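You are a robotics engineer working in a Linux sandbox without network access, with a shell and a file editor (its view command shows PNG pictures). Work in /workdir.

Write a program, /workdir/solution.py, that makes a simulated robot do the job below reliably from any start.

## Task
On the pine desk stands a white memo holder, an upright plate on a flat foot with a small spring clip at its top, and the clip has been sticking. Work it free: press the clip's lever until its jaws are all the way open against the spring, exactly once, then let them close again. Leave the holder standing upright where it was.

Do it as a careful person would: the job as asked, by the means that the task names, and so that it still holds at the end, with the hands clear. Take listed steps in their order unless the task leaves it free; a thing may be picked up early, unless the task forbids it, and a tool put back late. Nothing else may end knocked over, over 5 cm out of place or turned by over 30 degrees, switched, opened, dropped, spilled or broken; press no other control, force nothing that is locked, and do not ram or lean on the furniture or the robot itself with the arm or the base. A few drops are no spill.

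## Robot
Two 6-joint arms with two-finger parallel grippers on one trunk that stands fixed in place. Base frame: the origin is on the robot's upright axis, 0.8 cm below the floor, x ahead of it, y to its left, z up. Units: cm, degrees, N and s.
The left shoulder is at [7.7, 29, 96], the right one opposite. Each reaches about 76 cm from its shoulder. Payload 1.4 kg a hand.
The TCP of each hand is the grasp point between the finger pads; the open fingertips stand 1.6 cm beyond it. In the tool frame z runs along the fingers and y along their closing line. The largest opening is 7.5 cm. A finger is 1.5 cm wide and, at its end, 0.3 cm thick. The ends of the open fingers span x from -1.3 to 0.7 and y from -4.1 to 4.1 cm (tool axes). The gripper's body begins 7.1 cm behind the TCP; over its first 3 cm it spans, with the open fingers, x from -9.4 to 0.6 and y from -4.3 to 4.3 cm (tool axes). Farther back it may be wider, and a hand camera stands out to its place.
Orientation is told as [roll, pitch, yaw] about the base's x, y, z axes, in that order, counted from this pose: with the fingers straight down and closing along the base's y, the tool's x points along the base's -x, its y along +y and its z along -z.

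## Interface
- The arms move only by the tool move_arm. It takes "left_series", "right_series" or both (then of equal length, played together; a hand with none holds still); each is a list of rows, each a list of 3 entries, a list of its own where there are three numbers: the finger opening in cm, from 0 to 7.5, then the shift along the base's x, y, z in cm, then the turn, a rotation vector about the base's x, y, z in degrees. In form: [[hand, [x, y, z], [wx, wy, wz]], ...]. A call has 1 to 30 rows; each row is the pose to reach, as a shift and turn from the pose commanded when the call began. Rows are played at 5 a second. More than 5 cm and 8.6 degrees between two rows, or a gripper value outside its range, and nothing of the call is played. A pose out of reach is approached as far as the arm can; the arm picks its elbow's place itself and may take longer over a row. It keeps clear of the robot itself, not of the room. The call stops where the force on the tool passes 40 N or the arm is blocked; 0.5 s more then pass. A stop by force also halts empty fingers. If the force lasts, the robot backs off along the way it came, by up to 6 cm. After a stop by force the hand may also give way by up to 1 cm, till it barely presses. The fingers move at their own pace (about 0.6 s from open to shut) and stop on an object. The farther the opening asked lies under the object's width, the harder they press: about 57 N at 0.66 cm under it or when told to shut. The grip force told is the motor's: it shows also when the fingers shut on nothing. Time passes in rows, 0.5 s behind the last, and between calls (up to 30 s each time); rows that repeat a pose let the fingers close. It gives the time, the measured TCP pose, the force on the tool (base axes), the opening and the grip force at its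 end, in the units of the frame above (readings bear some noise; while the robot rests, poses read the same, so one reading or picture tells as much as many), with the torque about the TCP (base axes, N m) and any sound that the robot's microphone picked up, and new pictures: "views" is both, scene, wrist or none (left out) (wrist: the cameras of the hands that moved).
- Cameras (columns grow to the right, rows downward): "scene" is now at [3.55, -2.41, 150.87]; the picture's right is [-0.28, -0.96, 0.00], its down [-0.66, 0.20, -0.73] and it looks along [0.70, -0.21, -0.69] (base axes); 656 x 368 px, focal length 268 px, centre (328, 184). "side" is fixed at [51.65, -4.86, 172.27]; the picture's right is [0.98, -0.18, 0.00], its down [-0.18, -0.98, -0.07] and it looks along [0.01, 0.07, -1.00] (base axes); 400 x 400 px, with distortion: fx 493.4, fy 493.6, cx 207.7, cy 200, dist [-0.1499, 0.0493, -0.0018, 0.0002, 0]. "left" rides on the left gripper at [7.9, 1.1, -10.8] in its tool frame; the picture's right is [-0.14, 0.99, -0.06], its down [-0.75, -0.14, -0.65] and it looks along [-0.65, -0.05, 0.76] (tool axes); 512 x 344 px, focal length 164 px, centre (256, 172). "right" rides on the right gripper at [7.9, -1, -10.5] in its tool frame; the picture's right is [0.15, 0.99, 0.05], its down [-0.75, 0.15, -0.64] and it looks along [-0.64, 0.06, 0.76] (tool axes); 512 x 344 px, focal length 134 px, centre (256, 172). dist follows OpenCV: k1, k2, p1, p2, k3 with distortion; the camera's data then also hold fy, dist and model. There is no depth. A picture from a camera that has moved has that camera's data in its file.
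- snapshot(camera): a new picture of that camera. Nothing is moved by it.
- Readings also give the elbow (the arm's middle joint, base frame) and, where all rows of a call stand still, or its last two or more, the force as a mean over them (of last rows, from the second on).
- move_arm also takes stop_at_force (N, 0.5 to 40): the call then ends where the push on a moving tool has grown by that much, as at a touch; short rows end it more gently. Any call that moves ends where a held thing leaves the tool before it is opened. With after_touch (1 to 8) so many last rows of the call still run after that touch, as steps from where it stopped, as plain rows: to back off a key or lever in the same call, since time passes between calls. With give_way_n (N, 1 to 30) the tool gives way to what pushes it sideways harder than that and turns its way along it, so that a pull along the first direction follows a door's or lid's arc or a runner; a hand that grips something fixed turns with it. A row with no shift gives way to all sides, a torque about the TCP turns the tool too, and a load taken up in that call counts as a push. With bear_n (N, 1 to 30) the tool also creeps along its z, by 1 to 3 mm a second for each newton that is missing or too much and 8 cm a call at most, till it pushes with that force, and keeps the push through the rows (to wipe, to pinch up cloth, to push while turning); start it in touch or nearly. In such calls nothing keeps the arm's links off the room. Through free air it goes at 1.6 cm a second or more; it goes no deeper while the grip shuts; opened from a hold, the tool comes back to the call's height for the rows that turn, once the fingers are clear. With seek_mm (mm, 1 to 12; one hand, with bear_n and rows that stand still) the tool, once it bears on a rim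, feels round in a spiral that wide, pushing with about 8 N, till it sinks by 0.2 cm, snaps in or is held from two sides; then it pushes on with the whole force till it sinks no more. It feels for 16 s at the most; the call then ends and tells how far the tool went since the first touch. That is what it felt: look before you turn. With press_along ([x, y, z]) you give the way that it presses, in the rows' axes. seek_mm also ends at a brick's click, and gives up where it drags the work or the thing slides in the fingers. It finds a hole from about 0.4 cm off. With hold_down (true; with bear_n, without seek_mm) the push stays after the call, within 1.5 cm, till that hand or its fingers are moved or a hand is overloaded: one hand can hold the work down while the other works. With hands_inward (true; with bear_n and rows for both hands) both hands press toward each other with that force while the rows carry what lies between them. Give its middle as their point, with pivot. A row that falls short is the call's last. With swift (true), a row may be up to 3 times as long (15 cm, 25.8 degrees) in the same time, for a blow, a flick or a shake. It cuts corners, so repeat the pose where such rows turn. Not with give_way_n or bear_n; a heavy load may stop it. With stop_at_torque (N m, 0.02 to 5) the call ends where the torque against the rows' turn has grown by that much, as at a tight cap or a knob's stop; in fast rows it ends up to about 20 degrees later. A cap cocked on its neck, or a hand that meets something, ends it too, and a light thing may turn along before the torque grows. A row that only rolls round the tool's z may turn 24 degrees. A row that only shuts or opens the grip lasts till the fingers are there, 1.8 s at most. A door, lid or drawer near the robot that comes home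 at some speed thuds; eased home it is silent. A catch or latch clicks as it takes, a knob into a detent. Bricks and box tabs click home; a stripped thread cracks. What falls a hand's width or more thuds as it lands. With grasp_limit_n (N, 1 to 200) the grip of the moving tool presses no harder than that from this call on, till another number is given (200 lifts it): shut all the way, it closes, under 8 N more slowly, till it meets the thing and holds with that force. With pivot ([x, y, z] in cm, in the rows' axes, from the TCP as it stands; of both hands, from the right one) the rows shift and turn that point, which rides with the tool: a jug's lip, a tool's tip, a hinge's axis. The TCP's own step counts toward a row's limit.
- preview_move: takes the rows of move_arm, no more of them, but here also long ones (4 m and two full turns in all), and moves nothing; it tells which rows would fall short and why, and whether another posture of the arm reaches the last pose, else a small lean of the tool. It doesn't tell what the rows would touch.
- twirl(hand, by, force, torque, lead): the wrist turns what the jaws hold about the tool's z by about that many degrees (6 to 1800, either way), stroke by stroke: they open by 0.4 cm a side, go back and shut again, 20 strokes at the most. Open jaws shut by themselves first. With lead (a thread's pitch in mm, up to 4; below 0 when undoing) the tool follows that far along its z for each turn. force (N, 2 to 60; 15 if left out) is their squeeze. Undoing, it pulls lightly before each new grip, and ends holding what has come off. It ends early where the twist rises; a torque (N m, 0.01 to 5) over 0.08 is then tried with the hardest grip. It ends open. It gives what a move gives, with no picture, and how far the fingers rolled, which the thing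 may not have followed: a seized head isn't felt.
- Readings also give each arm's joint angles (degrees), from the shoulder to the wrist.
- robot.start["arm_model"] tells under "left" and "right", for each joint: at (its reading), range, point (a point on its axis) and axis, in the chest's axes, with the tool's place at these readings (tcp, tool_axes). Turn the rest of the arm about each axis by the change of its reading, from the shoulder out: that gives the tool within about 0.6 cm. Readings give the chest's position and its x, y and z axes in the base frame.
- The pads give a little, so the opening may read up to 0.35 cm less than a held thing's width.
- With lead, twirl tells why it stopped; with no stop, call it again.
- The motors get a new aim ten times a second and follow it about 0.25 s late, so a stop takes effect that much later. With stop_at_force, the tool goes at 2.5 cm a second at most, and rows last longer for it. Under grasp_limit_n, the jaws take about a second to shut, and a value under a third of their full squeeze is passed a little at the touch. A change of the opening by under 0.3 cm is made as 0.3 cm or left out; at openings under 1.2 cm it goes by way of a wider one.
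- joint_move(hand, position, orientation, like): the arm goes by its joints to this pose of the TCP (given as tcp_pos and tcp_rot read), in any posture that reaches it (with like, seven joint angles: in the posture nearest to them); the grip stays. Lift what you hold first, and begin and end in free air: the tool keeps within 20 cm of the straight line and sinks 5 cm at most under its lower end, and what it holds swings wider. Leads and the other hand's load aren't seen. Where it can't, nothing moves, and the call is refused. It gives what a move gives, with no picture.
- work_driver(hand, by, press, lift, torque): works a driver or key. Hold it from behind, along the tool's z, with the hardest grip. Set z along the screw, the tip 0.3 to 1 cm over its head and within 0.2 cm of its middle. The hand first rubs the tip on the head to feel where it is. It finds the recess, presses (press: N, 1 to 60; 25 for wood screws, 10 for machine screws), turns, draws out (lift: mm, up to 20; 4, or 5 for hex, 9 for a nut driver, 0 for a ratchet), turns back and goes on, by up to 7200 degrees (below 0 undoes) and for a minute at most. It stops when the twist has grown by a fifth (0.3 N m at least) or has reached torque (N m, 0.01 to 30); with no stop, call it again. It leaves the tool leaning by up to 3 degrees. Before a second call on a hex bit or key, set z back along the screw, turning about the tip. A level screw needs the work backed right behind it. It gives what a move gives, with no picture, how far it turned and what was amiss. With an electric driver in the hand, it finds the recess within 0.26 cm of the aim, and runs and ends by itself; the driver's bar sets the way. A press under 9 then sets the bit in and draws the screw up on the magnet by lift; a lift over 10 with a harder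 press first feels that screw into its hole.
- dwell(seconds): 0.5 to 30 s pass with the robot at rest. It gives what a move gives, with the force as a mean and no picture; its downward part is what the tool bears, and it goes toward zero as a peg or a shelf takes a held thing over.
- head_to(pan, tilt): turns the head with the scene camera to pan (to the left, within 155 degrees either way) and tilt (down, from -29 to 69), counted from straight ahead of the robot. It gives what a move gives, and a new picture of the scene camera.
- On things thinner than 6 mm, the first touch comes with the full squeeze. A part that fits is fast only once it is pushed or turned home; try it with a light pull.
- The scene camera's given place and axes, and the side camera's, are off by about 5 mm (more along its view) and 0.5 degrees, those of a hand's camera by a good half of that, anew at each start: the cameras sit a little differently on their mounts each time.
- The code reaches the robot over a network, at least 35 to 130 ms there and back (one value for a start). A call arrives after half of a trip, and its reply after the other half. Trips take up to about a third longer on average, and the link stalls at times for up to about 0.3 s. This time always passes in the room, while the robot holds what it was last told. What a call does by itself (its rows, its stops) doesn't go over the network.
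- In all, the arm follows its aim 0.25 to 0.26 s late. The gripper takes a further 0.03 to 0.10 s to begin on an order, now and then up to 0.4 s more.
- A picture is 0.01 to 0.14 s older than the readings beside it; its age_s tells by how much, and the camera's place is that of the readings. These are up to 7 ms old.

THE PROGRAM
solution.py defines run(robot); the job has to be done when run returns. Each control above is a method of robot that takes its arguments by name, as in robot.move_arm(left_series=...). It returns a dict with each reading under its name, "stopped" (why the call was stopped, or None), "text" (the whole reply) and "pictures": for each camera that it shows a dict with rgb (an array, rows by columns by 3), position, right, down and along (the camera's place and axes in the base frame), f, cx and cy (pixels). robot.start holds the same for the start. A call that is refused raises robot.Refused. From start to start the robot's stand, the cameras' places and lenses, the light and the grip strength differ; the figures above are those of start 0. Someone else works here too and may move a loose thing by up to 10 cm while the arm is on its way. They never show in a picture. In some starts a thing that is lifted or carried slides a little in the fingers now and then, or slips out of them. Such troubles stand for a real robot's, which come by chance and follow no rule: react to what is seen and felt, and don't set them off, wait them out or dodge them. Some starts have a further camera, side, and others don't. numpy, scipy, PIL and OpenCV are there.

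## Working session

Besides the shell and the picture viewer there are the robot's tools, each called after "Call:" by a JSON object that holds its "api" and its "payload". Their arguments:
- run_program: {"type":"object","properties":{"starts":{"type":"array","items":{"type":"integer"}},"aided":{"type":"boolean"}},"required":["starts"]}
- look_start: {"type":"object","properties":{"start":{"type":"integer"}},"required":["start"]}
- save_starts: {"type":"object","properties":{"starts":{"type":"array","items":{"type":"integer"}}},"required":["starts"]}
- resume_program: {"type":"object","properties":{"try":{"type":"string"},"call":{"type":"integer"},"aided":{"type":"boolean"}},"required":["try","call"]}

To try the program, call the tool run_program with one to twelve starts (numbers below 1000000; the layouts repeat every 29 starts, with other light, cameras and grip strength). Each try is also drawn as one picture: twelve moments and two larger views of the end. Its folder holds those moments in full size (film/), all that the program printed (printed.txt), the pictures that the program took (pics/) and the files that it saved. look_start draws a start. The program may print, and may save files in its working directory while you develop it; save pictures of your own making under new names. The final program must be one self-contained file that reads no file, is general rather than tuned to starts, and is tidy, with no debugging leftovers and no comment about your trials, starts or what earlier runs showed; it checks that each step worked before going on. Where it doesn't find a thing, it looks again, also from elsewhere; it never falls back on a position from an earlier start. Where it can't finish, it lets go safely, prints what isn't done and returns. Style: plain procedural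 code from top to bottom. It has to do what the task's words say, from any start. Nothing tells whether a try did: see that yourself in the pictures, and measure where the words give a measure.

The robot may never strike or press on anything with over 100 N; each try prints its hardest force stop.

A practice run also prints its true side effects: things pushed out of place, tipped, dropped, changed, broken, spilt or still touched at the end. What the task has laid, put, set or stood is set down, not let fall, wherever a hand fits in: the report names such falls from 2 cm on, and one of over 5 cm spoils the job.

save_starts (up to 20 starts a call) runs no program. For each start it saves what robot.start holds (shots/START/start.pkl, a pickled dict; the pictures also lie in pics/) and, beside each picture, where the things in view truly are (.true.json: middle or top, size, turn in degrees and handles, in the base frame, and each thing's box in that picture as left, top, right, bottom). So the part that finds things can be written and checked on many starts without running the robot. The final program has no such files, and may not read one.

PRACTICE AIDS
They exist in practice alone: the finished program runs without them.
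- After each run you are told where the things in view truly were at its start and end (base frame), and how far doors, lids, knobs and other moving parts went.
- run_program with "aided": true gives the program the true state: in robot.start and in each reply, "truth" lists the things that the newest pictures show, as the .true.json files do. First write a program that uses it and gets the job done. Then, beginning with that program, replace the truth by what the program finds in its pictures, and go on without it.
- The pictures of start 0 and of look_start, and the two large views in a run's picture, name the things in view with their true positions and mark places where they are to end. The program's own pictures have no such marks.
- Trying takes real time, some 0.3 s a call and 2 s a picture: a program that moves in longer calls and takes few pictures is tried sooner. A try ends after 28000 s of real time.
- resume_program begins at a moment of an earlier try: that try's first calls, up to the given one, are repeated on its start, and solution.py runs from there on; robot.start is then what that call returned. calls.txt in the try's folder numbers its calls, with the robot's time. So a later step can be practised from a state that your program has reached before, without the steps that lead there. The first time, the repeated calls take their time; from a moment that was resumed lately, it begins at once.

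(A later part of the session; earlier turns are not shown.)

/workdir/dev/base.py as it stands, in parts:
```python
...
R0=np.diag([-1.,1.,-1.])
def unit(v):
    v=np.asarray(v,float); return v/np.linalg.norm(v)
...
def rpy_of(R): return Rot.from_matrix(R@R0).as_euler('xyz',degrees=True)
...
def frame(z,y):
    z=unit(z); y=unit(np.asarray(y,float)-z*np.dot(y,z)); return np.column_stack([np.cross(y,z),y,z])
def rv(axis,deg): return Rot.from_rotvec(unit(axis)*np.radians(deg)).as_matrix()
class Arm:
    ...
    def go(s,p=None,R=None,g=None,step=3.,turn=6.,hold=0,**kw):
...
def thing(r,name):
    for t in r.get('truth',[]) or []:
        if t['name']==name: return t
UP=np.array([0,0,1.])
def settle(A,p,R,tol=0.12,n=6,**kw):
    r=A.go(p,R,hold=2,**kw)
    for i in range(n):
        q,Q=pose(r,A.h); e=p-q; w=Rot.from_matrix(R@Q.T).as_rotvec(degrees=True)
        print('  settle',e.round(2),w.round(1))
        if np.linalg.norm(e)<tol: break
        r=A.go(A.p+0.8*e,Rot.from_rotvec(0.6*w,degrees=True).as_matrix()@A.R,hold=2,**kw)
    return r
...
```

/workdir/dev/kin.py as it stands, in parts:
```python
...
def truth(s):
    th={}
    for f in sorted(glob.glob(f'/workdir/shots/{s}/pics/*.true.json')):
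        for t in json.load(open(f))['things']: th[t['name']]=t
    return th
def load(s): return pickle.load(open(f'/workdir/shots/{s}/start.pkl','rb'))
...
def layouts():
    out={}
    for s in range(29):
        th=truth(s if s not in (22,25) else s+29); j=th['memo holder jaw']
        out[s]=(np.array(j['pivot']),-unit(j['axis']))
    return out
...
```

Call:
{"api": "run_program", "payload": {"starts": [51], "aided": true}}

```text
start 51: the program ran to its end; ended at 34 s after 23 calls; force stops 0; side effects: none; picture: runs/007_start51/film.png
truly, at the start (base frame, cm): memo holder jaw middle [63.9, -2.8, 90.6], turned to -0.0 degrees (shut 0.0, open 25.0); blue phone stand back rest middle [54.4, -30.2, 80.5], turned to 27.0 degrees (shut 10.0, open 84.0); blue phone stand middle [54.4, -30.3, 76.5], turned 174.0 degrees; mouse middle [46.3, -43.9, 77.9], turned -114.0 degrees; mouse pad middle [45.6, -43.2, 76.0], turned -139.0 degrees; memo holder middle [63.8, -1.8, 83.2], turned 3.0 degrees; pine desk right first drawer middle [34.3, -38.5, 64.8], slid to 0.0 (shut 0.0, open 40.0)
truly, at the end (base frame, cm): memo holder jaw middle [63.9, -2.8, 90.6], turned to -0.0 degrees (shut 0.0, open 25.0); memo holder middle [63.8, -1.8, 83.2], turned 3.0 degrees; blue phone stand back rest middle [54.4, -30.2, 80.5], turned to 27.0 degrees (shut 10.0, open 84.0); blue phone stand middle [54.4, -30.3, 76.5], turned 174.0 degrees; keyboard number pad zero key middle [67.1, -24.9, 77.8], slid to -0.0 (shut 0.0, open 0.3); keyboard right key middle [69.7, -22.6, 77.8], slid to -0.0 (shut 0.0, open 0.3); keyboard number pad three key middle [65.5, -28.8, 77.8], slid to -0.0 (shut 0.0, open 0.3); keyboard number pad two key middle [66.9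, -27.6, 77.8], slid to -0.0 (shut 0.0, open 0.3); keyboard down key middle [71.2, -21.3, 77.8], slid to -0.0 (shut 0.0, open 0.3); keyboard number pad one key middle [68.4, -26.3, 77.8], slid to -0.0 (shut 0.0, open 0.3); keyboard left key middle [72.6, -20.1, 77.8], slid to -0.0 (shut 0.0, open 0.3); keyboard number pad six key middle [66.7, -30.2, 77.8], slid to -0.0 (shut 0.0, open 0.3); keyboard number pad five key middle [68.2, -29.0, 77.8], slid to -0.0 (shut 0.0, open 0.3); keyboard up key middle [72.4, -22.8, 77.8], slid to -0.0 (shut 0.0, open 0.3); keyboard number pad four key middle [69.6, -27.7, 77.8], slid to -0.0 (shut 0.0, open 0.3); keyboard number pad nine key middle [68.0, -31.7, 77.8], slid to -0.0 (shut 0.0, open 0.3)
truly, parts that move: memo holder jaw turns from 0 (shut) to 25 (open) degrees: -0 at the start, -0 to -0 on the way, -0 at the end; blue phone stand back rest turns from 10 (shut) to 84 (open) degrees: 27 at the start, 27 to 27 on the way, 27 at the end; pine desk right first drawer slides from 0 (shut) to 400 (open) mm: 0 at the start, 0 to 0 on the way, 0 at the end; keyboard number pad three key slides from 0 (shut) to 3 (open) mm: -0 at the start, -0 to -0 on the way, -0 at the end; keyboard number pad zero key slides from 0 (shut) to 3 (open) mm: -0 at the start, -0 to -0 on the way, -0 at the end; keyboard number pad two key slides from 0 (shut) to 3 (open) mm: -0 at the start, -0 to -0 on the way, -0 at the end; keyboard number pad six key slides from 0 (shut) to 3 (open) mm: -0 at the start, -0 to -0 on the way, -0 at the end; keyboard number pad one key slides from 0 (shut) to 3 (open) mm: -0 at the start, -0 to -0 on the way, -0 at the end
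[ 0.  0. -1.] [ 0.05 -0.16 -0.48] [-0.67, -0.93, 1.62] [-0.01, 0.04, 0.01] [21.8, 41.5, 0.0, 92.8, 20.3, 88.5, -2.8]
[ 0.  0. -2.] [ 0.24  0.01 -1.25] [0.44, 0.23, 1.95] [-0.02, 0.07, -0.01] [21.9, 42.7, 0.0, 93.0, 18.7, 88.5, -2.8]
[ 0.  0. -3.] [ 0.1   0.08 -2.29] [0.69, -0.15, 1.81] [-0.02, 0.03, 0.04] [22.0, 43.7, 0.0, 93.7, 17.0, 88.6, -2.6]
[ 0.  0. -4.] [ 0.13  0.08 -2.4 ] [-5.67, -2.65, 6.96] [0.03, -0.07, -0.02] [22.0, 43.9, 0.0, 93.7, 16.7, 88.6, -2.6]
[ 0.  0. -5.] [ 0.17  0.09 -2.48] [-6.37, -3.24, 11.72] [0.01, -0.02, 0.03] [22.0, 44.0, 0.0, 93.7, 16.6, 88.6, -2.6]
[ 0.  0. -6.] [ 0.19  0.02 -2.52] [-10.01, -3.91, 16.09] [-0.03, -0.06, 0.02] [22.0, 44.1, 0.0, 93.7, 16.5, 88.6, -2.6]
[ 0.  0. -7.] [ 0.22 -0.01 -2.61] [-13.65, -5.51, 21.89] [-0.01, 0.0, -0.02] [21.9, 44.2, 0.0, 93.7, 16.5, 88.6, -2.7]
[-0.4  0.9 -7. ] [ 0.09  0.24 -2.61] [-10.5, -5.97, 20.8] [-0.1, 0.02, 0.03] [22.8, 44.2, 0.0, 93.7, 16.5, 90.3, -2.1]
[-0.8  1.8 -7. ] [ 0.03  0.34 -2.63] [-8.21, -6.46, 20.51] [-0.14, 0.1, 0.01] [23.7, 44.3, 0.0, 93.7, 16.4, 92.6, -1.6]
[-1.3  2.7 -7. ] [-0.01  0.45 -2.64] [-8.03, -7.63, 20.36] [-0.16, 0.16, 0.0] [24.5, 44.3, 0.0, 93.7, 16.3, 94.8, -1.0]
[-0.8  1.8 -7. ] [ 0.03  0.36 -2.64] [-10.82, -5.2, 19.96] [-0.31, 0.1, -0.1] [24.4, 44.4, 0.0, 93.7, 16.3, 94.6, -1.2]
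[ 0.  0. -7.] [ 0.25 -0.05 -2.62] [-12.64, -3.7, 21.67] [-0.13, -0.04, -0.05] [22.4, 44.4, 0.0, 93.4, 16.8, 90.1, -2.5]
[ 0.4 -0.9 -7. ] [ 0.33 -0.23 -2.59] [-11.73, -2.37, 21.4] [-0.11, 0.11, -0.06] [21.3, 44.4, 0.0, 93.1, 17.1, 87.6, -3.1]
[ 0.8 -1.8 -7. ] [ 0.36 -0.33 -2.57] [-13.13, -1.58, 20.31] [-0.09, 0.03, -0.06] [20.5, 44.5, 0.0, 93.1, 17.2, 85.6, -3.7]
[ 1.3 -2.7 -7. ] [ 0.41 -0.43 -2.53] [-13.4, -0.48, 20.13] [-0.13, 0.13, -0.09] [19.6, 44.5, 0.0, 93.0, 17.3, 83.3, -4.3]
[ 0.  0. -7.] [ 0.21  0.07 -2.6 ] [-6.76, -3.1, 20.82] [-0.01, 0.01, 0.03] [21.7, 44.4, 0.0, 93.1, 17.2, 87.7, -2.8]
[ 0.  0. -5.] [ 0.22 -0.02 -2.43] [-0.23, 0.17, 11.88] [-0.11, 0.13, 0.0] [21.6, 44.3, 0.0, 93.1, 17.3, 87.8, -2.9]
[ 0.  0. -3.] [ 0.21  0.06 -2.33] [4.77, 1.67, 2.8] [-0.06, 0.05, 0.04] [21.7, 44.0, 0.0, 93.3, 17.1, 87.9, -2.8]
[ 0.  0. -1.] [-0.48 -0.32 -2.  ] [1.06, 0.28, -3.35] [0.07, -0.01, 0.03] [21.7, 43.3, 0.0, 93.3, 19.7, 88.2, -2.8]
[0. 0. 2.] [-0.34 -0.27  1.18] [-0.03, -0.21, -2.06] [0.08, -0.06, 0.02] [21.7, 39.7, 0.0, 91.4, 24.6, 88.2, -2.9]
```

```bash
cd /workdir/dev; cat > reach2.py <<'E'
from kin import *
up=np.array([0,0,1.])
def reach(p,R,h):
    b=np.array([6,30 if h=='left' else -30,96.])
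    W=p-16.63*R[:,2]-4.4*R[:,0]
    r=unit((W-b)*[1,1,0]); sh=b+2*r; l=np.cross(up,r)
    d=unit(R[:,2]-l*(l@R[:,2]))
    j5=np.degrees(np.arcsin(abs(l@R[:,2])))
    if d@r<-0.3: return 99,j5,W
    return np.linalg.norm(W-7.4*d-sh),j5,W
for s,(piv,ax) in layouts().items():
    line=f'{s:2d} {piv} yaw {np.degrees(np.arctan2(ax[1],ax[0])):5.0f} '
    for camup,pitch in ((0,0),(1,5),(1,15),(1,25),(1,35)):
        best=None
        for dl in range(0,60,1):
          for sg in (1,-1):
            a=rv(up,dl*sg)@ax; back=np.cross(up,a)
            pu=rv(a,-2)@up
            for h,sd in (('left',1),('right',-1)):
                z=sd*a*np.cos(np.radians(pitch))-pu*np.sin(np.radians(pitch))
                y=np.cross(z,pu); R=frame(z,y)
                if (R[2,0]>0)!=bool(camup): R=frame(z,-y)
                D,j5,W=reach(piv+np.cross(up,ax)*0.7-sd*ax*4.25+sd*a*0.7-up*1.5,R,h)
                if D<51.0 and j5<86 and (best is None or D<best[2] and abs(best[0])==dl): best=(dl*sg,h[0],round(D,1),round(j5))
          if best: break
        line+=f'| {"up" if camup else "dn"}{pitch} {" ".join(map(str,best or [])):15s}'
    if abs(ax[1])>0.7: print(line)
E
python reach2.py
cd /workdir; python - <<'E'
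import cv2,numpy as np
ims=[cv2.resize(cv2.imread(f'/workdir/shots/{s}/pics/000_side.png'),(440,440)) for s in (3,12,14,15,17,18,24,16)]
cv2.imwrite(f'/workdir/pics/v.png',np.vstack([np.hstack(ims[i*4:i*4+4]) for i in range(2)]))
E
```

```text
 0 [64.5 -0.8 88.6] yaw   -49 | dn0 0 l 39.2 32    | up5 0 l 40.2 31    | up15 0 l 39.3 31    | up25 0 l 39.7 29    | up35 0 l 41.2 26    
 2 [66.3  1.3 88.6] yaw   -59 | dn0 0 l 42.7 47    | up5 0 l 43.5 47    | up15 0 l 43.0 46    | up25 0 l 43.6 43    | up35 0 l 45.2 38    
 3 [66.7 10.7 88.1] yaw   -78 | dn0 0 l 48.4 79    | up5 0 l 49.4 78    | up15 1 l 50.8 72    | up25 4 l 50.9 62    | up35 8 l 50.6 51    
 6 [68.5  5.8 89. ] yaw   -64 | dn0 0 l 45.5 58    | up5 0 l 46.2 58    | up15 0 l 46.0 56    | up25 0 l 47.0 51    | up35 0 l 48.7 45    
 9 [68.7  3.1 88.8] yaw   -76 | dn0 0 l 49.7 69    | up5 0 l 50.4 68    | up15 0 l 50.9 65    | up25 4 l 50.8 55    | up35 9 l 50.7 45    
10 [68.7 -3.9 89.1] yaw   -48 | dn0 0 l 43.9 28    | up5 0 l 44.6 28    | up15 0 l 43.9 28    | up25 0 l 44.4 26    | up35 0 l 45.9 24    
12 [69.2  2.3 87.4] yaw   -91 | dn0 18 l 51.0 65   | up5 22 l 50.8 61   | up15 -21 r 50.8 53  | up25 -24 r 50.7 46  | up35 -29 r 50.9 37  
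14 [75.2 -1.6 87.2] yaw   -65 | dn0 15 l 50.9 36   | up5 20 l 50.9 29   | up15 15 l 51.0 35   | up25 18 l 50.8 30   | up35 26 l 51.0 19   
15 [63.8 10.6 88.7] yaw   -83 | dn0 0 l 47.0 84    | up5 0 l 48.9 82    | up15 2 l 50.4 73    | up25 4 l 50.7 64    | up35 6 l 50.9 53    
16 [68.9 -9.4 89.2] yaw   -68 | dn0 0 l 50.3 48    | up5 0 l 50.9 48    | up15 0 l 50.5 46    | up25 2 l 50.8 41    | up35 9 l 50.8 30    
17 [63.2 -2.8 88. ] yaw   -99 | dn0 0 r 46.2 73    | up5 0 r 47.0 73    | up15 0 r 47.9 69    | up25 0 r 49.5 61    | up35 0 r 50.9 52    
18 [65.4 13.3 89.1] yaw   -73 | dn0 0 l 45.2 76    | up5 0 l 46.0 76    | up15 0 l 47.6 70    | up25 0 l 49.2 62    | up35 0 l 50.6 53    
20 [68.9 -7.4 87.8] yaw   -68 | dn0 0 l 49.9 50    | up5 0 l 50.6 50    | up15 0 l 50.2 48    | up25 0 l 50.9 45    | up35 6 l 50.9 34    
21 [70.9 -3.3 88.1] yaw   -68 | dn0 0 l 50.8 55    | up5 3 l 50.8 51    | up15 1 l 50.9 52    | up25 4 l 50.9 45    | up35 10 l 51.0 35   
24 [71.9  6.9 88.8] yaw   -86 | dn0 20 l 50.9 62   | up5 23 l 50.8 59   | up15 22 l 51.0 57   | up25 26 l 50.8 49   | up35 32 l 50.7 38   
28 [69.9 -1.6 88.1] yaw   -61 | dn0 0 l 47.5 48    | up5 0 l 48.2 48    | up15 0 l 47.7 46    | up25 0 l 48.4 43    | up35 0 l 49.9 38    
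```

View /workdir/pics/v.png

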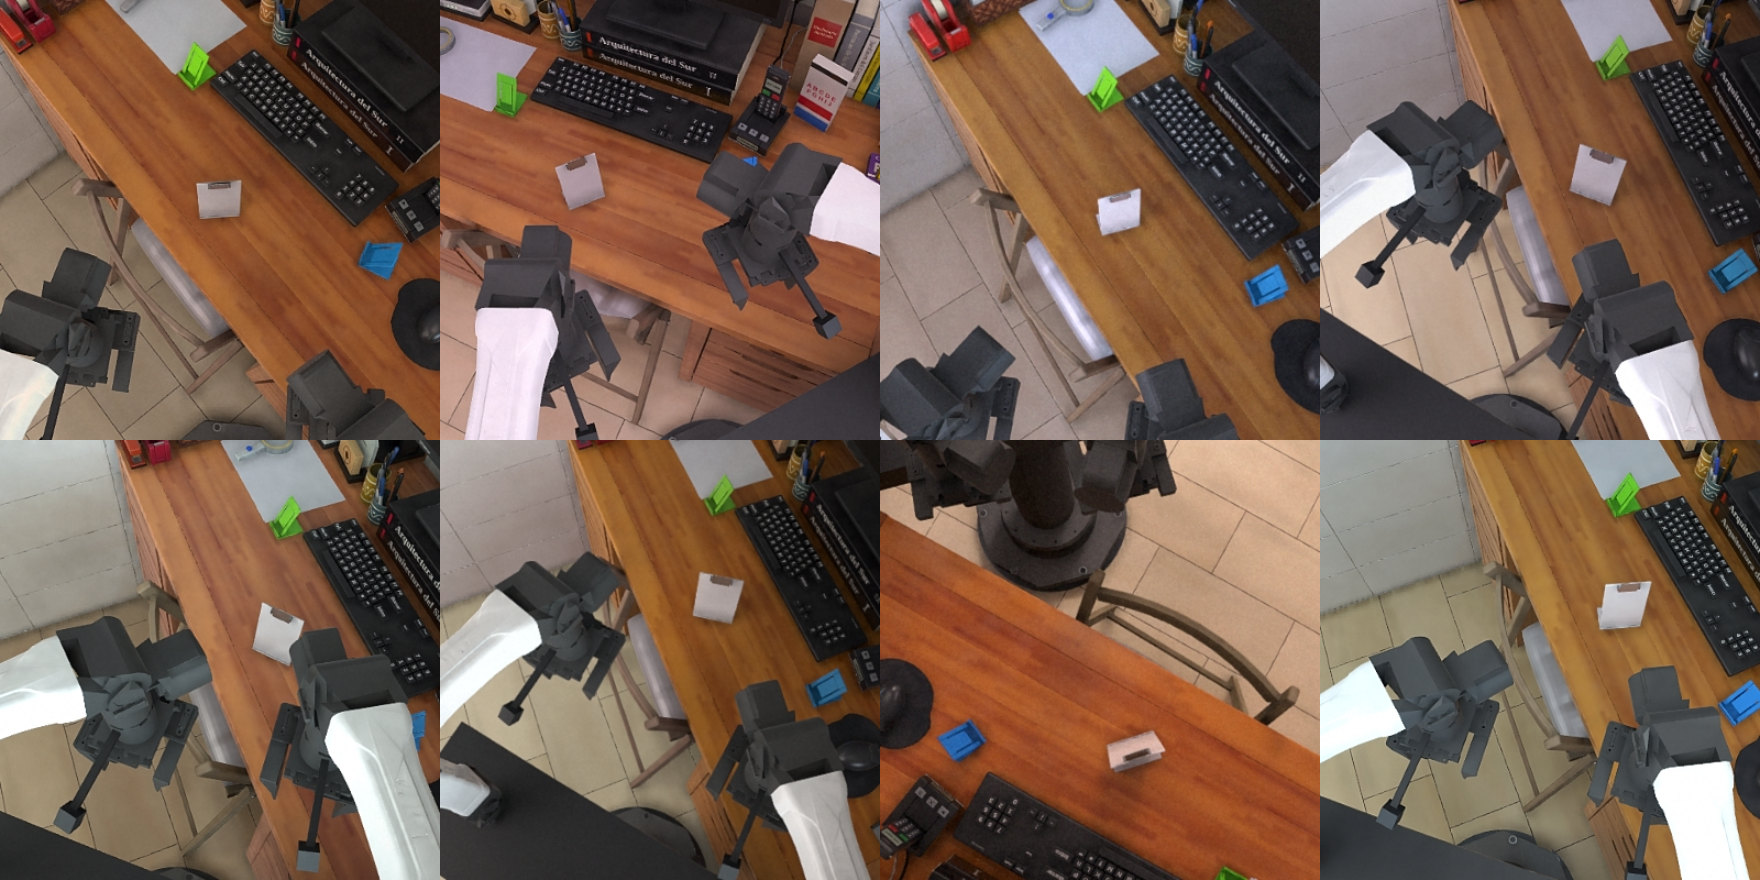

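```bash
cd /workdir/dev; cat > t2.py <<'E'
from kin import *
L=pickle.load(open('/workdir/runs/003_start5/log.pkl','rb'))
th=truth(5); H=th['memo holder']; j=th['memo holder jaw']; ax=-unit(j['axis']); back=np.cross(UP,ax)
o=np.array(H['centre']); o[2]=H['foot_top_z'][0]
T=[]
for i in (0,3):
    c=L[i]['pictures']['right']; S=55
    xs,ys=np.meshgrid(np.arange(-4*S,4*S)/S,np.arange(17*S,-2*S,-1)/S)
    P=o-ax*3.95-xs[...,None]*back+ys[...,None]*UP; D=P-c['position']
    mx=c['cx']+c['f']*(D@c['right'])/(D@c['along']); my=c['cy']+c['f']*(D@c['down'])/(D@c['along'])
    im=cv2.remap(c['rgb'],mx.astype('f4'),my.astype('f4'),cv2.INTER_CUBIC)[:,:,::-1].copy()
    for a in range(0,im.shape[1],S):
        for b in range(0,im.shape[0],S): cv2.circle(im,(a,b),2,(0,255,255),-1)
    T.append(im)
im=cv2.imread('/workdir/shots/3/pics/000_scene.png')[190:368,220:400]; a=cv2.resize(im,None,fx=3,fy=3,interpolation=cv2.INTER_CUBIC)
im=cv2.imread('/workdir/shots/3/pics/000_side.png')[140:400,50:260]; b=cv2.resize(im,None,fx=2,fy=2,interpolation=cv2.INTER_CUBIC)
C=np.zeros((T[0].shape[0],540,3),'u1'); C[:534]=a; C[534:534+510,:420]=b[:510]
cv2.imwrite('/workdir/pics/v.png',np.hstack(T+[C]))
E
python t2.py
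```

```text
(no output)
```

View /workdir/pics/v.png

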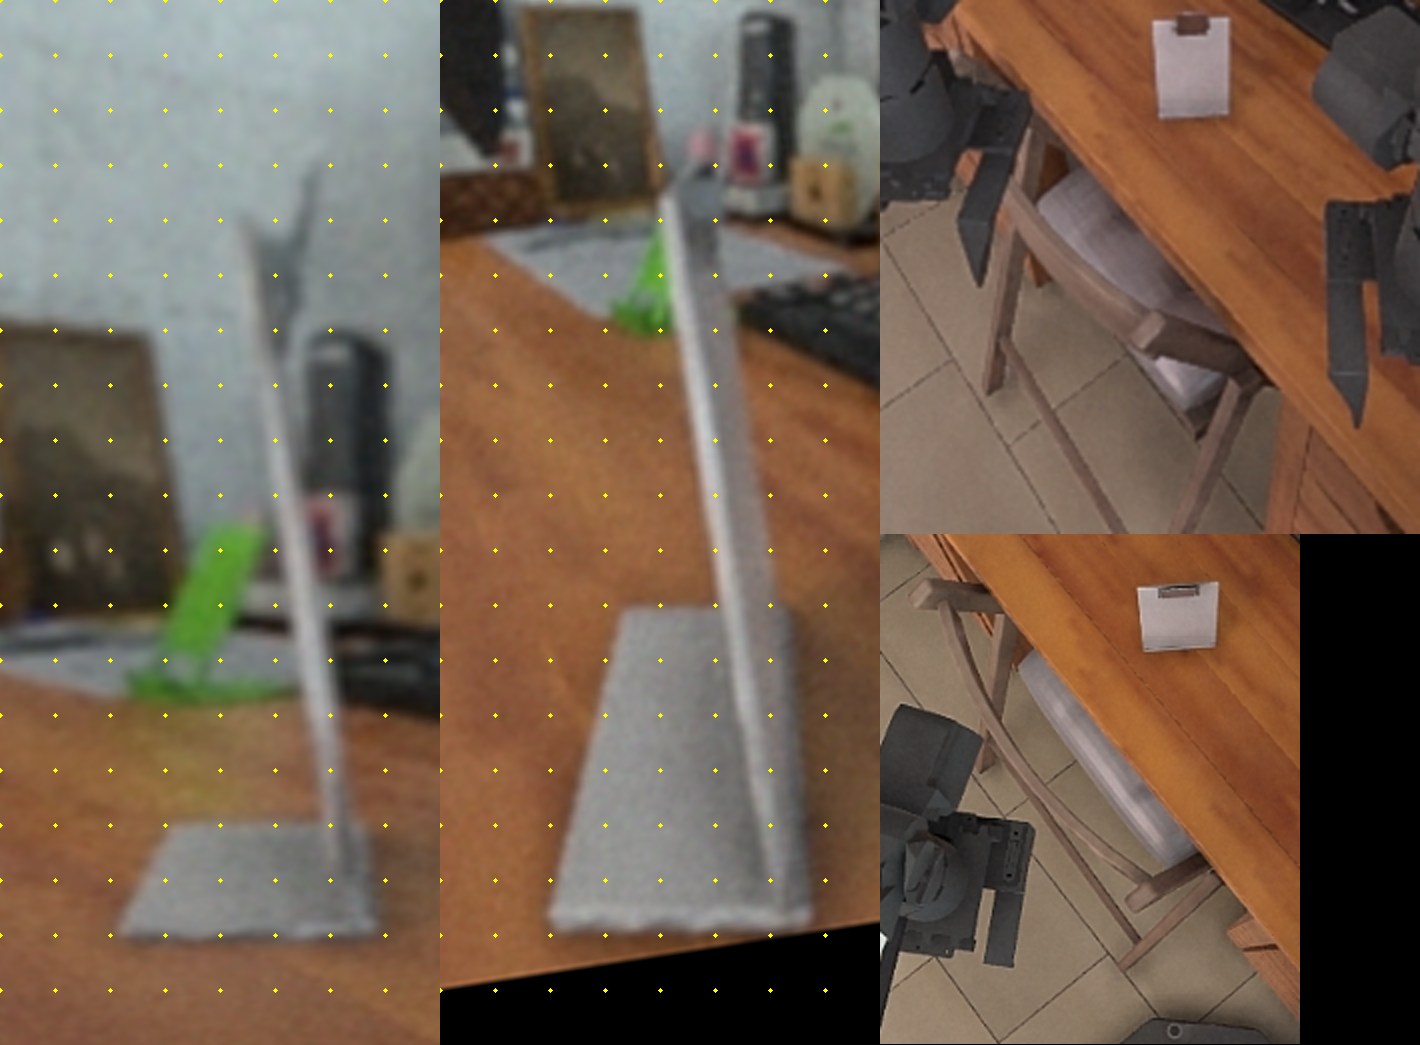

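```bash
cd /workdir/dev; cat > t3.py <<'E'
from kin import *
st=load(3)
def ray(c,u,v):
    x,y=(u-c['cx'])/c['f'],(v-c['cy'])/c['f']
    if 'dist' in c: x,y=cv2.undistortPoints(np.array([[[x,y]]]),np.eye(3),np.array(c['dist']))[0,0]
    return c['position'],unit(c['along']+x*c['right']+y*c['down'])
A=np.zeros((3,3));b=np.zeros(3)
for o,d in (ray(st['pictures']['scene'],309,297.3),ray(st['pictures']['side'],176.5,323)):
    M=np.eye(3)-np.outer(d,d);A+=M;b+=M@o
P=np.linalg.solve(A,b);print(P)
o,d=ray(st['pictures']['side'],67,170);print(o+d*(P[2]-o[2])/d[2])
E
python t3.py
cat > e5.py <<'E'
LEAN=8
def run(robot):
    st=robot.start
    j=thing(st,'memo holder jaw')
    piv=np.array(j['pivot']); ax=-unit(j['axis']); back=np.cross(UP,ax)
    A=Arm(robot,'left'); B=Arm(robot,'right'); log=[]
    def rec(r,tag):
        log.append(r); j=thing(r,'memo holder jaw'); H=thing(r,'memo holder')
        print(tag,'A',r['left_tcp_pos'],r['left_tcp_rot'],r['left_grip_width'],r.get('left_mean force'),'B',r['right_tcp_pos'],r.get('right_mean force'),'| jaw',j and (j['now'],j['pivot']),H and (H['tilt'],H['yaw']),r['stopped'] or '')
    pu=rv(ax,-LEAN)@UP; pb=np.cross(pu,ax)
    PITCH=15
    z=ax*np.cos(np.radians(PITCH))-pu*np.sin(np.radians(PITCH))
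    R=frame(z,pb)
    tip=piv+pb*0.75-pu*4.0-ax*0.0
    tip=piv+pb*0.75-pu*5.0-ax*0.5
    p=tip-R@np.array([0,0,1.6])
    print(rpy_of(R),p)
    B.go(B.p+[5,-12,0],rv(UP,20)@rv([0,1,0],-60)@R0,g=0)
    A.go(p-ax*14+UP*10,R)
    rec(A.go(p-ax*14+UP*4,R,hold=2,views='both'),'far')
    rec(A.go(p-ax*8+UP*2,R,hold=2,views='wrist'),'near')
    r=settle(A,p,R); rec(A.go(hold=2,views='wrist'),'at')
    rec(A.go(g=2,hold=3),'2')
    rec(A.go(g=0,hold=6,views='wrist'),'shut')
    PB=20
    zb=back*np.cos(np.radians(PB))-UP*np.sin(np.radians(PB)); RB=frame(zb,np.cross(UP,back))
    top=piv+UP*2.3-back*0.35
    pB=top-RB@np.array([-0.6,0,1.6])
    rec(B.go(pB-back*10,RB,hold=2,views='wrist'),'B far')
    settle(B,pB-back*2,RB); rec(B.go(hold=2,views='wrist'),'B near')
    pA=A.p.copy(); pB0=B.p.copy()
    for b,a in ((2,0),(2.5,1),(3,2),(3.5,3),(3.5,4),(3.5,5),(3.5,6),(3.5,7),(3.5,8)):
        A.go(pA-back*a); rec(B.go(pB0+back*b,hold=3,views='wrist'),(b,a))
    A.go(pA,step=1); rec(B.go(pB0,hold=3,views='wrist'),'off')
    B.go(pB0-back*10)
    for g in (1.5,2.5,4,7.5): rec(A.go(g=g,hold=4,views='wrist'),g)
    A.go(pA-ax*12)
    pickle.dump(log,open('log.pkl','wb'))
E
cat base.py e5.py > ../solution.py
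```

```text
[38.34617669 10.77196076 78.51591257]
[67.46894156 39.77232622 78.51591257]
```

Call:
{"api": "run_program", "payload": {"starts": [0], "aided": true}}

```text
start 0: the program ran to its end; ended at 70 s after 48 calls; force stops 0; side effects: none; picture: runs/008_start0/film.png
truly, at the start (base frame, cm): memo holder jaw middle [64.4, -0.8, 89.1], turned to -0.0 degrees (shut 0.0, open 25.0); blue phone stand back rest middle [54.4, -28.4, 80.6], turned to 27.0 degrees (shut 10.0, open 84.0); blue phone stand middle [54.4, -28.4, 76.4], turned -157.0 degrees; memo holder middle [65.1, -0.3, 82.4], turned -50.0 degrees; mouse middle [46.3, -42.5, 77.8], turned -126.0 degrees; mouse pad middle [45.9, -41.6, 75.9], turned -151.0 degrees
truly, at the end (base frame, cm): memo holder jaw middle [64.3, -0.1, 89.1], turned to -0.0 degrees (shut 0.0, open 25.0); memo holder middle [65.0, 0.5, 82.4], turned -49.0 degrees; blue phone stand back rest middle [54.4, -28.4, 80.6], turned to 27.0 degrees (shut 10.0, open 84.0); keyboard number pad zero key middle [67.8, -22.2, 77.8], slid to -0.0 (shut 0.0, open 0.3); keyboard right key middle [70.4, -19.8, 77.8], slid to -0.0 (shut 0.0, open 0.3); blue phone stand middle [54.4, -28.4, 76.4], turned -157.0 degrees; keyboard down key middle [71.8, -18.5, 77.8], slid to -0.0 (shut 0.0, open 0.3); keyboard number pad two key middle [67.7, -24.8, 77.8], slid to -0.0 (shut 0.0, open 0.3); keyboard number pad one key middle [69.1, -23.6, 77.8], slid to -0.0 (shut 0.0, open 0.3); keyboard number pad three key middle [66.3, -26.1, 77.8], slid to -0.0 (shut 0.0, open 0.3); keyboard left key middle [73.2, -17.2, 77.8], slid to -0.0 (shut 0.0, open 0.3); keyboard up key middle [73.1, -19.9, 77.8], slid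 to -0.0 (shut 0.0, open 0.3); keyboard number pad five key middle [69.0, -26.2, 77.8], slid to -0.0 (shut 0.0, open 0.3); keyboard number pad four key middle [70.4, -25.0, 77.8], slid to -0.0 (shut 0.0, open 0.3); keyboard number pad six key middle [67.6, -27.5, 77.8], slid to -0.0 (shut 0.0, open 0.3); keyboard number pad eight key middle [70.3, -27.6, 77.8], slid to -0.0 (shut 0.0, open 0.3)
truly, parts that move: memo holder jaw turns from 0 (shut) to 25 (open) degrees: -0 at the start, -0 to -0 on the way, -0 at the end; blue phone stand back rest turns from 10 (shut) to 84 (open) degrees: 27 at the start, 27 to 27 on the way, 27 at the end; pine desk right first drawer slides from 0 (shut) to 400 (open) mm: 0 at the start, 0 to 0 on the way, 0 at the end; answering machine page key slides from 0 (shut) to 2 (open) mm: -0 at the start, -0 to -0 on the way, -0 at the end; answering machine erase key slides from 0 (shut) to 2 (open) mm: -0 at the start, -0 to -0 on the way, -0 at the end; keyboard number pad three key slides from 0 (shut) to 3 (open) mm: -0 at the start, -0 to -0 on the way, -0 at the end; answering machine play key slides from 0 (shut) to 2 (open) mm: -0 at the start, -0 to -0 on the way, -0 at the end; keyboard number pad zero key slides from 0 (shut) to 3 (open) mm: -0 at the start, -0 to -0 on the way, -0 at the end
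  0.01] [ 0.1 -0.2  0.1]
B near A [63.15, 0.73, 83.72] [-29.0, -72.7, -21.8] 0.31 [3.81, -1.24, -0.14] B [61.45, -3.41, 90.87] [-1.05, -1.15, 1.17] | jaw (-0.0, [63.9, -1.3, 88.7]) (3, -50.0) 
(2, 0) A [63.24, 0.84, 83.72] [-28.9, -72.7, -21.6] 0.31 [4.03, -0.93, 0.1] B [62.74, -2.25, 90.43] [-7.77, -3.62, 0.69] | jaw (-0.0, [64.1, -1.1, 88.7]) (3, -49.0) 
(2.5, 1) A [62.98, 0.86, 83.73] [-28.1, -73.1, -21.5] 0.31 [6.22, -0.31, 0.01] B [62.91, -2.21, 89.95] [-8.82, -4.78, 0.51] | jaw (-0.0, [63.9, -0.9, 88.7]) (4, -48.0) 
(3, 2) A [62.74, 0.9, 83.71] [-27.0, -73.1, -21.3] 0.31 [6.28, 0.21, -0.06] B [63.09, -2.16, 89.41] [-9.61, -5.36, 0.02] | jaw (-0.0, [63.7, -0.8, 88.7]) (4, -47.0) 
(3.5, 3) A [62.51, 0.8, 83.71] [-25.6, -73.4, -20.9] 0.31 [7.16, 0.4, -0.16] B [63.35, -2.14, 88.82] [-10.12, -6.17, 0.44] | jaw (-0.0, [63.5, -0.8, 88.7]) (4, -45.0) 
(3.5, 4) A [62.24, 0.84, 83.71] [-24.2, -73.4, -20.9] 0.31 [7.46, 1.6, 0.17] B [63.34, -2.14, 88.81] [-8.55, -5.35, 0.42] | jaw (-0.0, [63.3, -0.7, 88.7]) (5, -44.0) 
(3.5, 5) A [61.97, 0.84, 83.7] [-23.0, -73.5, -20.6] 0.31 [8.14, 2.54, -0.04] B [63.41, -2.18, 88.82] [-7.12, -4.99, 0.19] | jaw (-0.0, [63.1, -0.6, 88.7]) (5, -42.0) 
(3.5, 6) A [61.63, 0.81, 83.71] [-22.2, -73.5, -20.0] 0.31 [8.43, 2.93, -0.06] B [63.4, -2.25, 88.75] [-7.78, -5.36, 0.47] | jaw (-0.0, [62.8, -0.6, 88.7]) (5, -40.0) 
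(3.5, 7) A [61.29, 0.65, 83.7] [-21.1, -73.6, -19.8] 0.31 [8.2, 3.78, -0.03] B [63.45, -2.51, 88.61] [-7.8, -5.8, 0.37] | jaw (-0.0, [62.6, -0.7, 88.7]) (5, -39.0) 
(3.5, 8) A [60.87, 0.46, 83.72] [-20.1, -73.6, -19.5] 0.31 [8.6, 4.03, 0.08] B [63.51, -2.85, 88.47] [-7.23, -5.93, 0.64] | jaw (-0.0, [62.2, -0.8, 88.7]) (6, -37.0) 
off A [63.11, 1.24, 83.91] [-28.8, -72.1, -21.0] 0.31 [-5.98, 1.95, 1.02] B [61.35, -3.02, 89.56] [6.85, 3.41, -1.48] | jaw (-0.0, [64.0, -0.6, 88.9]) (3, -48.0) 
1.5 A [63.09, 1.22, 83.96] [-28.7, -72.2, -21.2] 1.52 [-5.04, 2.09, 1.56] B [53.88, -9.58, 89.82] [3.63, 1.74, -1.42] | jaw (-0.0, [64.4, 0.0, 88.6]) (0, -49.0) 
2.5 A [63.29, 1.13, 84.31] [-28.7, -72.6, -21.3] 2.51 [-4.48, 1.73, 1.0] B [53.88, -9.58, 89.82] [4.05, 1.83, -1.76] | jaw (-0.0, [64.4, 0.0, 88.6]) (0, -49.0) 
4 A [63.33, 1.05, 84.48] [-28.9, -73.1, -21.3] 4.0 [-1.46, 0.98, 1.4] B [53.88, -9.58, 89.82] [3.74, 2.03, -1.5] | jaw (-0.0, [64.4, 0.0, 88.6]) (0, -49.0) 
7.5 A [63.33, 1.05, 84.48] [-28.9, -73.1, -21.3] 7.5 [-1.32, 0.8, 1.47] B [53.88, -9.58, 89.82] [3.92, 1.94, -1.47] | jaw (-0.0, [64.4, 0.0, 88.6]) (0, -49.0)
```

```bash
cd /workdir/dev; head -22 ../runs/008_start0/printed.txt | cut -c1-220; cat > view.py <<'E'
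import sys,pickle,cv2,numpy as np
d=sys.argv[1]; idx=[int(a) for a in sys.argv[2].split(',')]
box=[int(a) for a in sys.argv[3].split(',')] if len(sys.argv)>3 else [170,90,340,260]
L=pickle.load(open(f'/workdir/runs/{d}/log.pkl','rb')); T=[]
for i in idx:
    for k,c in L[i]['pictures'].items():
        if k in('scene','side'): continue
        im=(255*(c['rgb'][box[1]:box[3],box[0]:box[2],::-1]/255.)**0.8).astype('u1')
        if c['down'][2]>0: im=cv2.rotate(im,cv2.ROTATE_180)
        s=440/im.shape[1]; im=cv2.resize(im,None,fx=s,fy=s,interpolation=cv2.INTER_CUBIC); cv2.putText(im,str(i),(5,20),0,0.7,(0,255,255),2); T.append(im)
while len(T)>4 and len(T)%4: T.append(T[0]*0)
cv2.imwrite('/workdir/pics/v.png',np.vstack([np.hstack(T[i:i+4]) for i in range(0,len(T),4)]))
E
python view.py 008_start0 0,1,2,4,5,6,7,12 146,0,366,230
```

```text
[-28.50231815 -73.04331303 -22.01343472] [63.24989577  0.82238927 83.95436021]
far A [54.45, 11.42, 88.4] [-27.8, -73.2, -22.3] 7.5 [0.59, -0.04, 1.66] B [30.77, -20.73, 100.33] [0.46, 2.42, 2.17] | jaw (-0.0, [64.5, -0.8, 88.6]) (0, -50.0) 
near A [58.08, 6.99, 86.39] [-27.2, -73.8, -23.4] 7.5 [-4.85, 1.83, 1.66] B [30.77, -20.74, 100.33] [0.48, 2.04, 2.02] | jaw (-0.0, [64.5, -0.8, 88.6]) (0, -50.0) 
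  settle [ 0.07 -0.22 -0.67] [0.  0.9 0.1]
  settle [-0.1  -0.05  0.1 ] [0.1 0.1 0.1]
  settle [-0.09 -0.06  0.09] [0.1 0.1 0.1]
  settle [-0.03  0.03  0.19] [-0.1 -0.2 -0.2]
  settle [0.02 0.12 0.21] [-0.1 -0.3 -0.2]
  settle [-0.    0.08  0.2 ] [-0.1 -0.3 -0.2]
at A [63.23, 0.79, 83.74] [-28.8, -72.7, -21.7] 7.5 [3.17, -1.47, -1.63] B [30.77, -20.73, 100.33] [0.94, 2.08, 2.08] | jaw (-0.0, [64.5, -0.8, 88.6]) (0, -50.0) 
2 A [63.15, 0.74, 83.7] [-28.9, -72.6, -21.8] 1.98 [3.27, -1.17, -1.31] B [30.77, -20.73, 100.33] [0.74, 1.78, 2.17] | jaw (-0.0, [64.5, -0.8, 88.6]) (0, -50.0) 
shut A [63.15, 0.73, 83.71] [-28.9, -72.7, -21.8] 0.31 [4.02, -1.41, -0.07] B [30.76, -20.73, 100.33] [0.77, 2.17, 2.3] | jaw (-0.0, [63.9, -1.3, 88.7]) (3, -50.0) 
B far A [63.15, 0.73, 83.72] [-29.0, -72.7, -21.8] 0.31 [3.58, -1.19, 0.04] B [55.18, -8.54, 91.16] [-5.68, -1.03, 0.97] | jaw (-0.0, [63.9, -1.3, 88.7]) (3, -50.0) 
  settle [ 0.2   0.12 -0.61] [-0.   0.6 -0.1]
  settle [0.07 0.09 0.19] [ 0.1  0.1 -0.2]
  settle [-0.11  0.02 -0.22] [-0.1  0.3  0.1]
  settle [-0.12 -0.01 -0.06] [-0.1  0.2  0.1]
  settle [-0.02  0.06  0.11] [ 0.2 -0.4  0.2]
  settle [-0.03 -0.03  0.01] [ 0.1 -0.2  0.1]
B near A [63.15, 0.73, 83.72] [-29.0, -72.7, -21.8] 0.31 [3.81, -1.24, -0.14] B [61.45, -3.41, 90.87] [-1.05, -1.15, 1.17] | jaw (-0.0, [63.9, -1.3, 88.7]) (3, -50.0) 
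(2, 0) A [63.24, 0.84, 83.72] [-28.9, -72.7, -21.6] 0.31 [4.03, -0.93, 0.1] B [62.74, -2.25, 90.43] [-7.77, -3.62, 0.69] | jaw (-0.0, [64.1, -1.1, 88.7]) (3, -49.0) 
(2.5, 1) A [62.98, 0.86, 83.73] [-28.1, -73.1, -21.5] 0.31 [6.22, -0.31, 0.01] B [62.91, -2.21, 89.95] [-8.82, -4.78, 0.51] | jaw (-0.0, [63.9, -0.9, 88.7]) (4, -48.0) 
```

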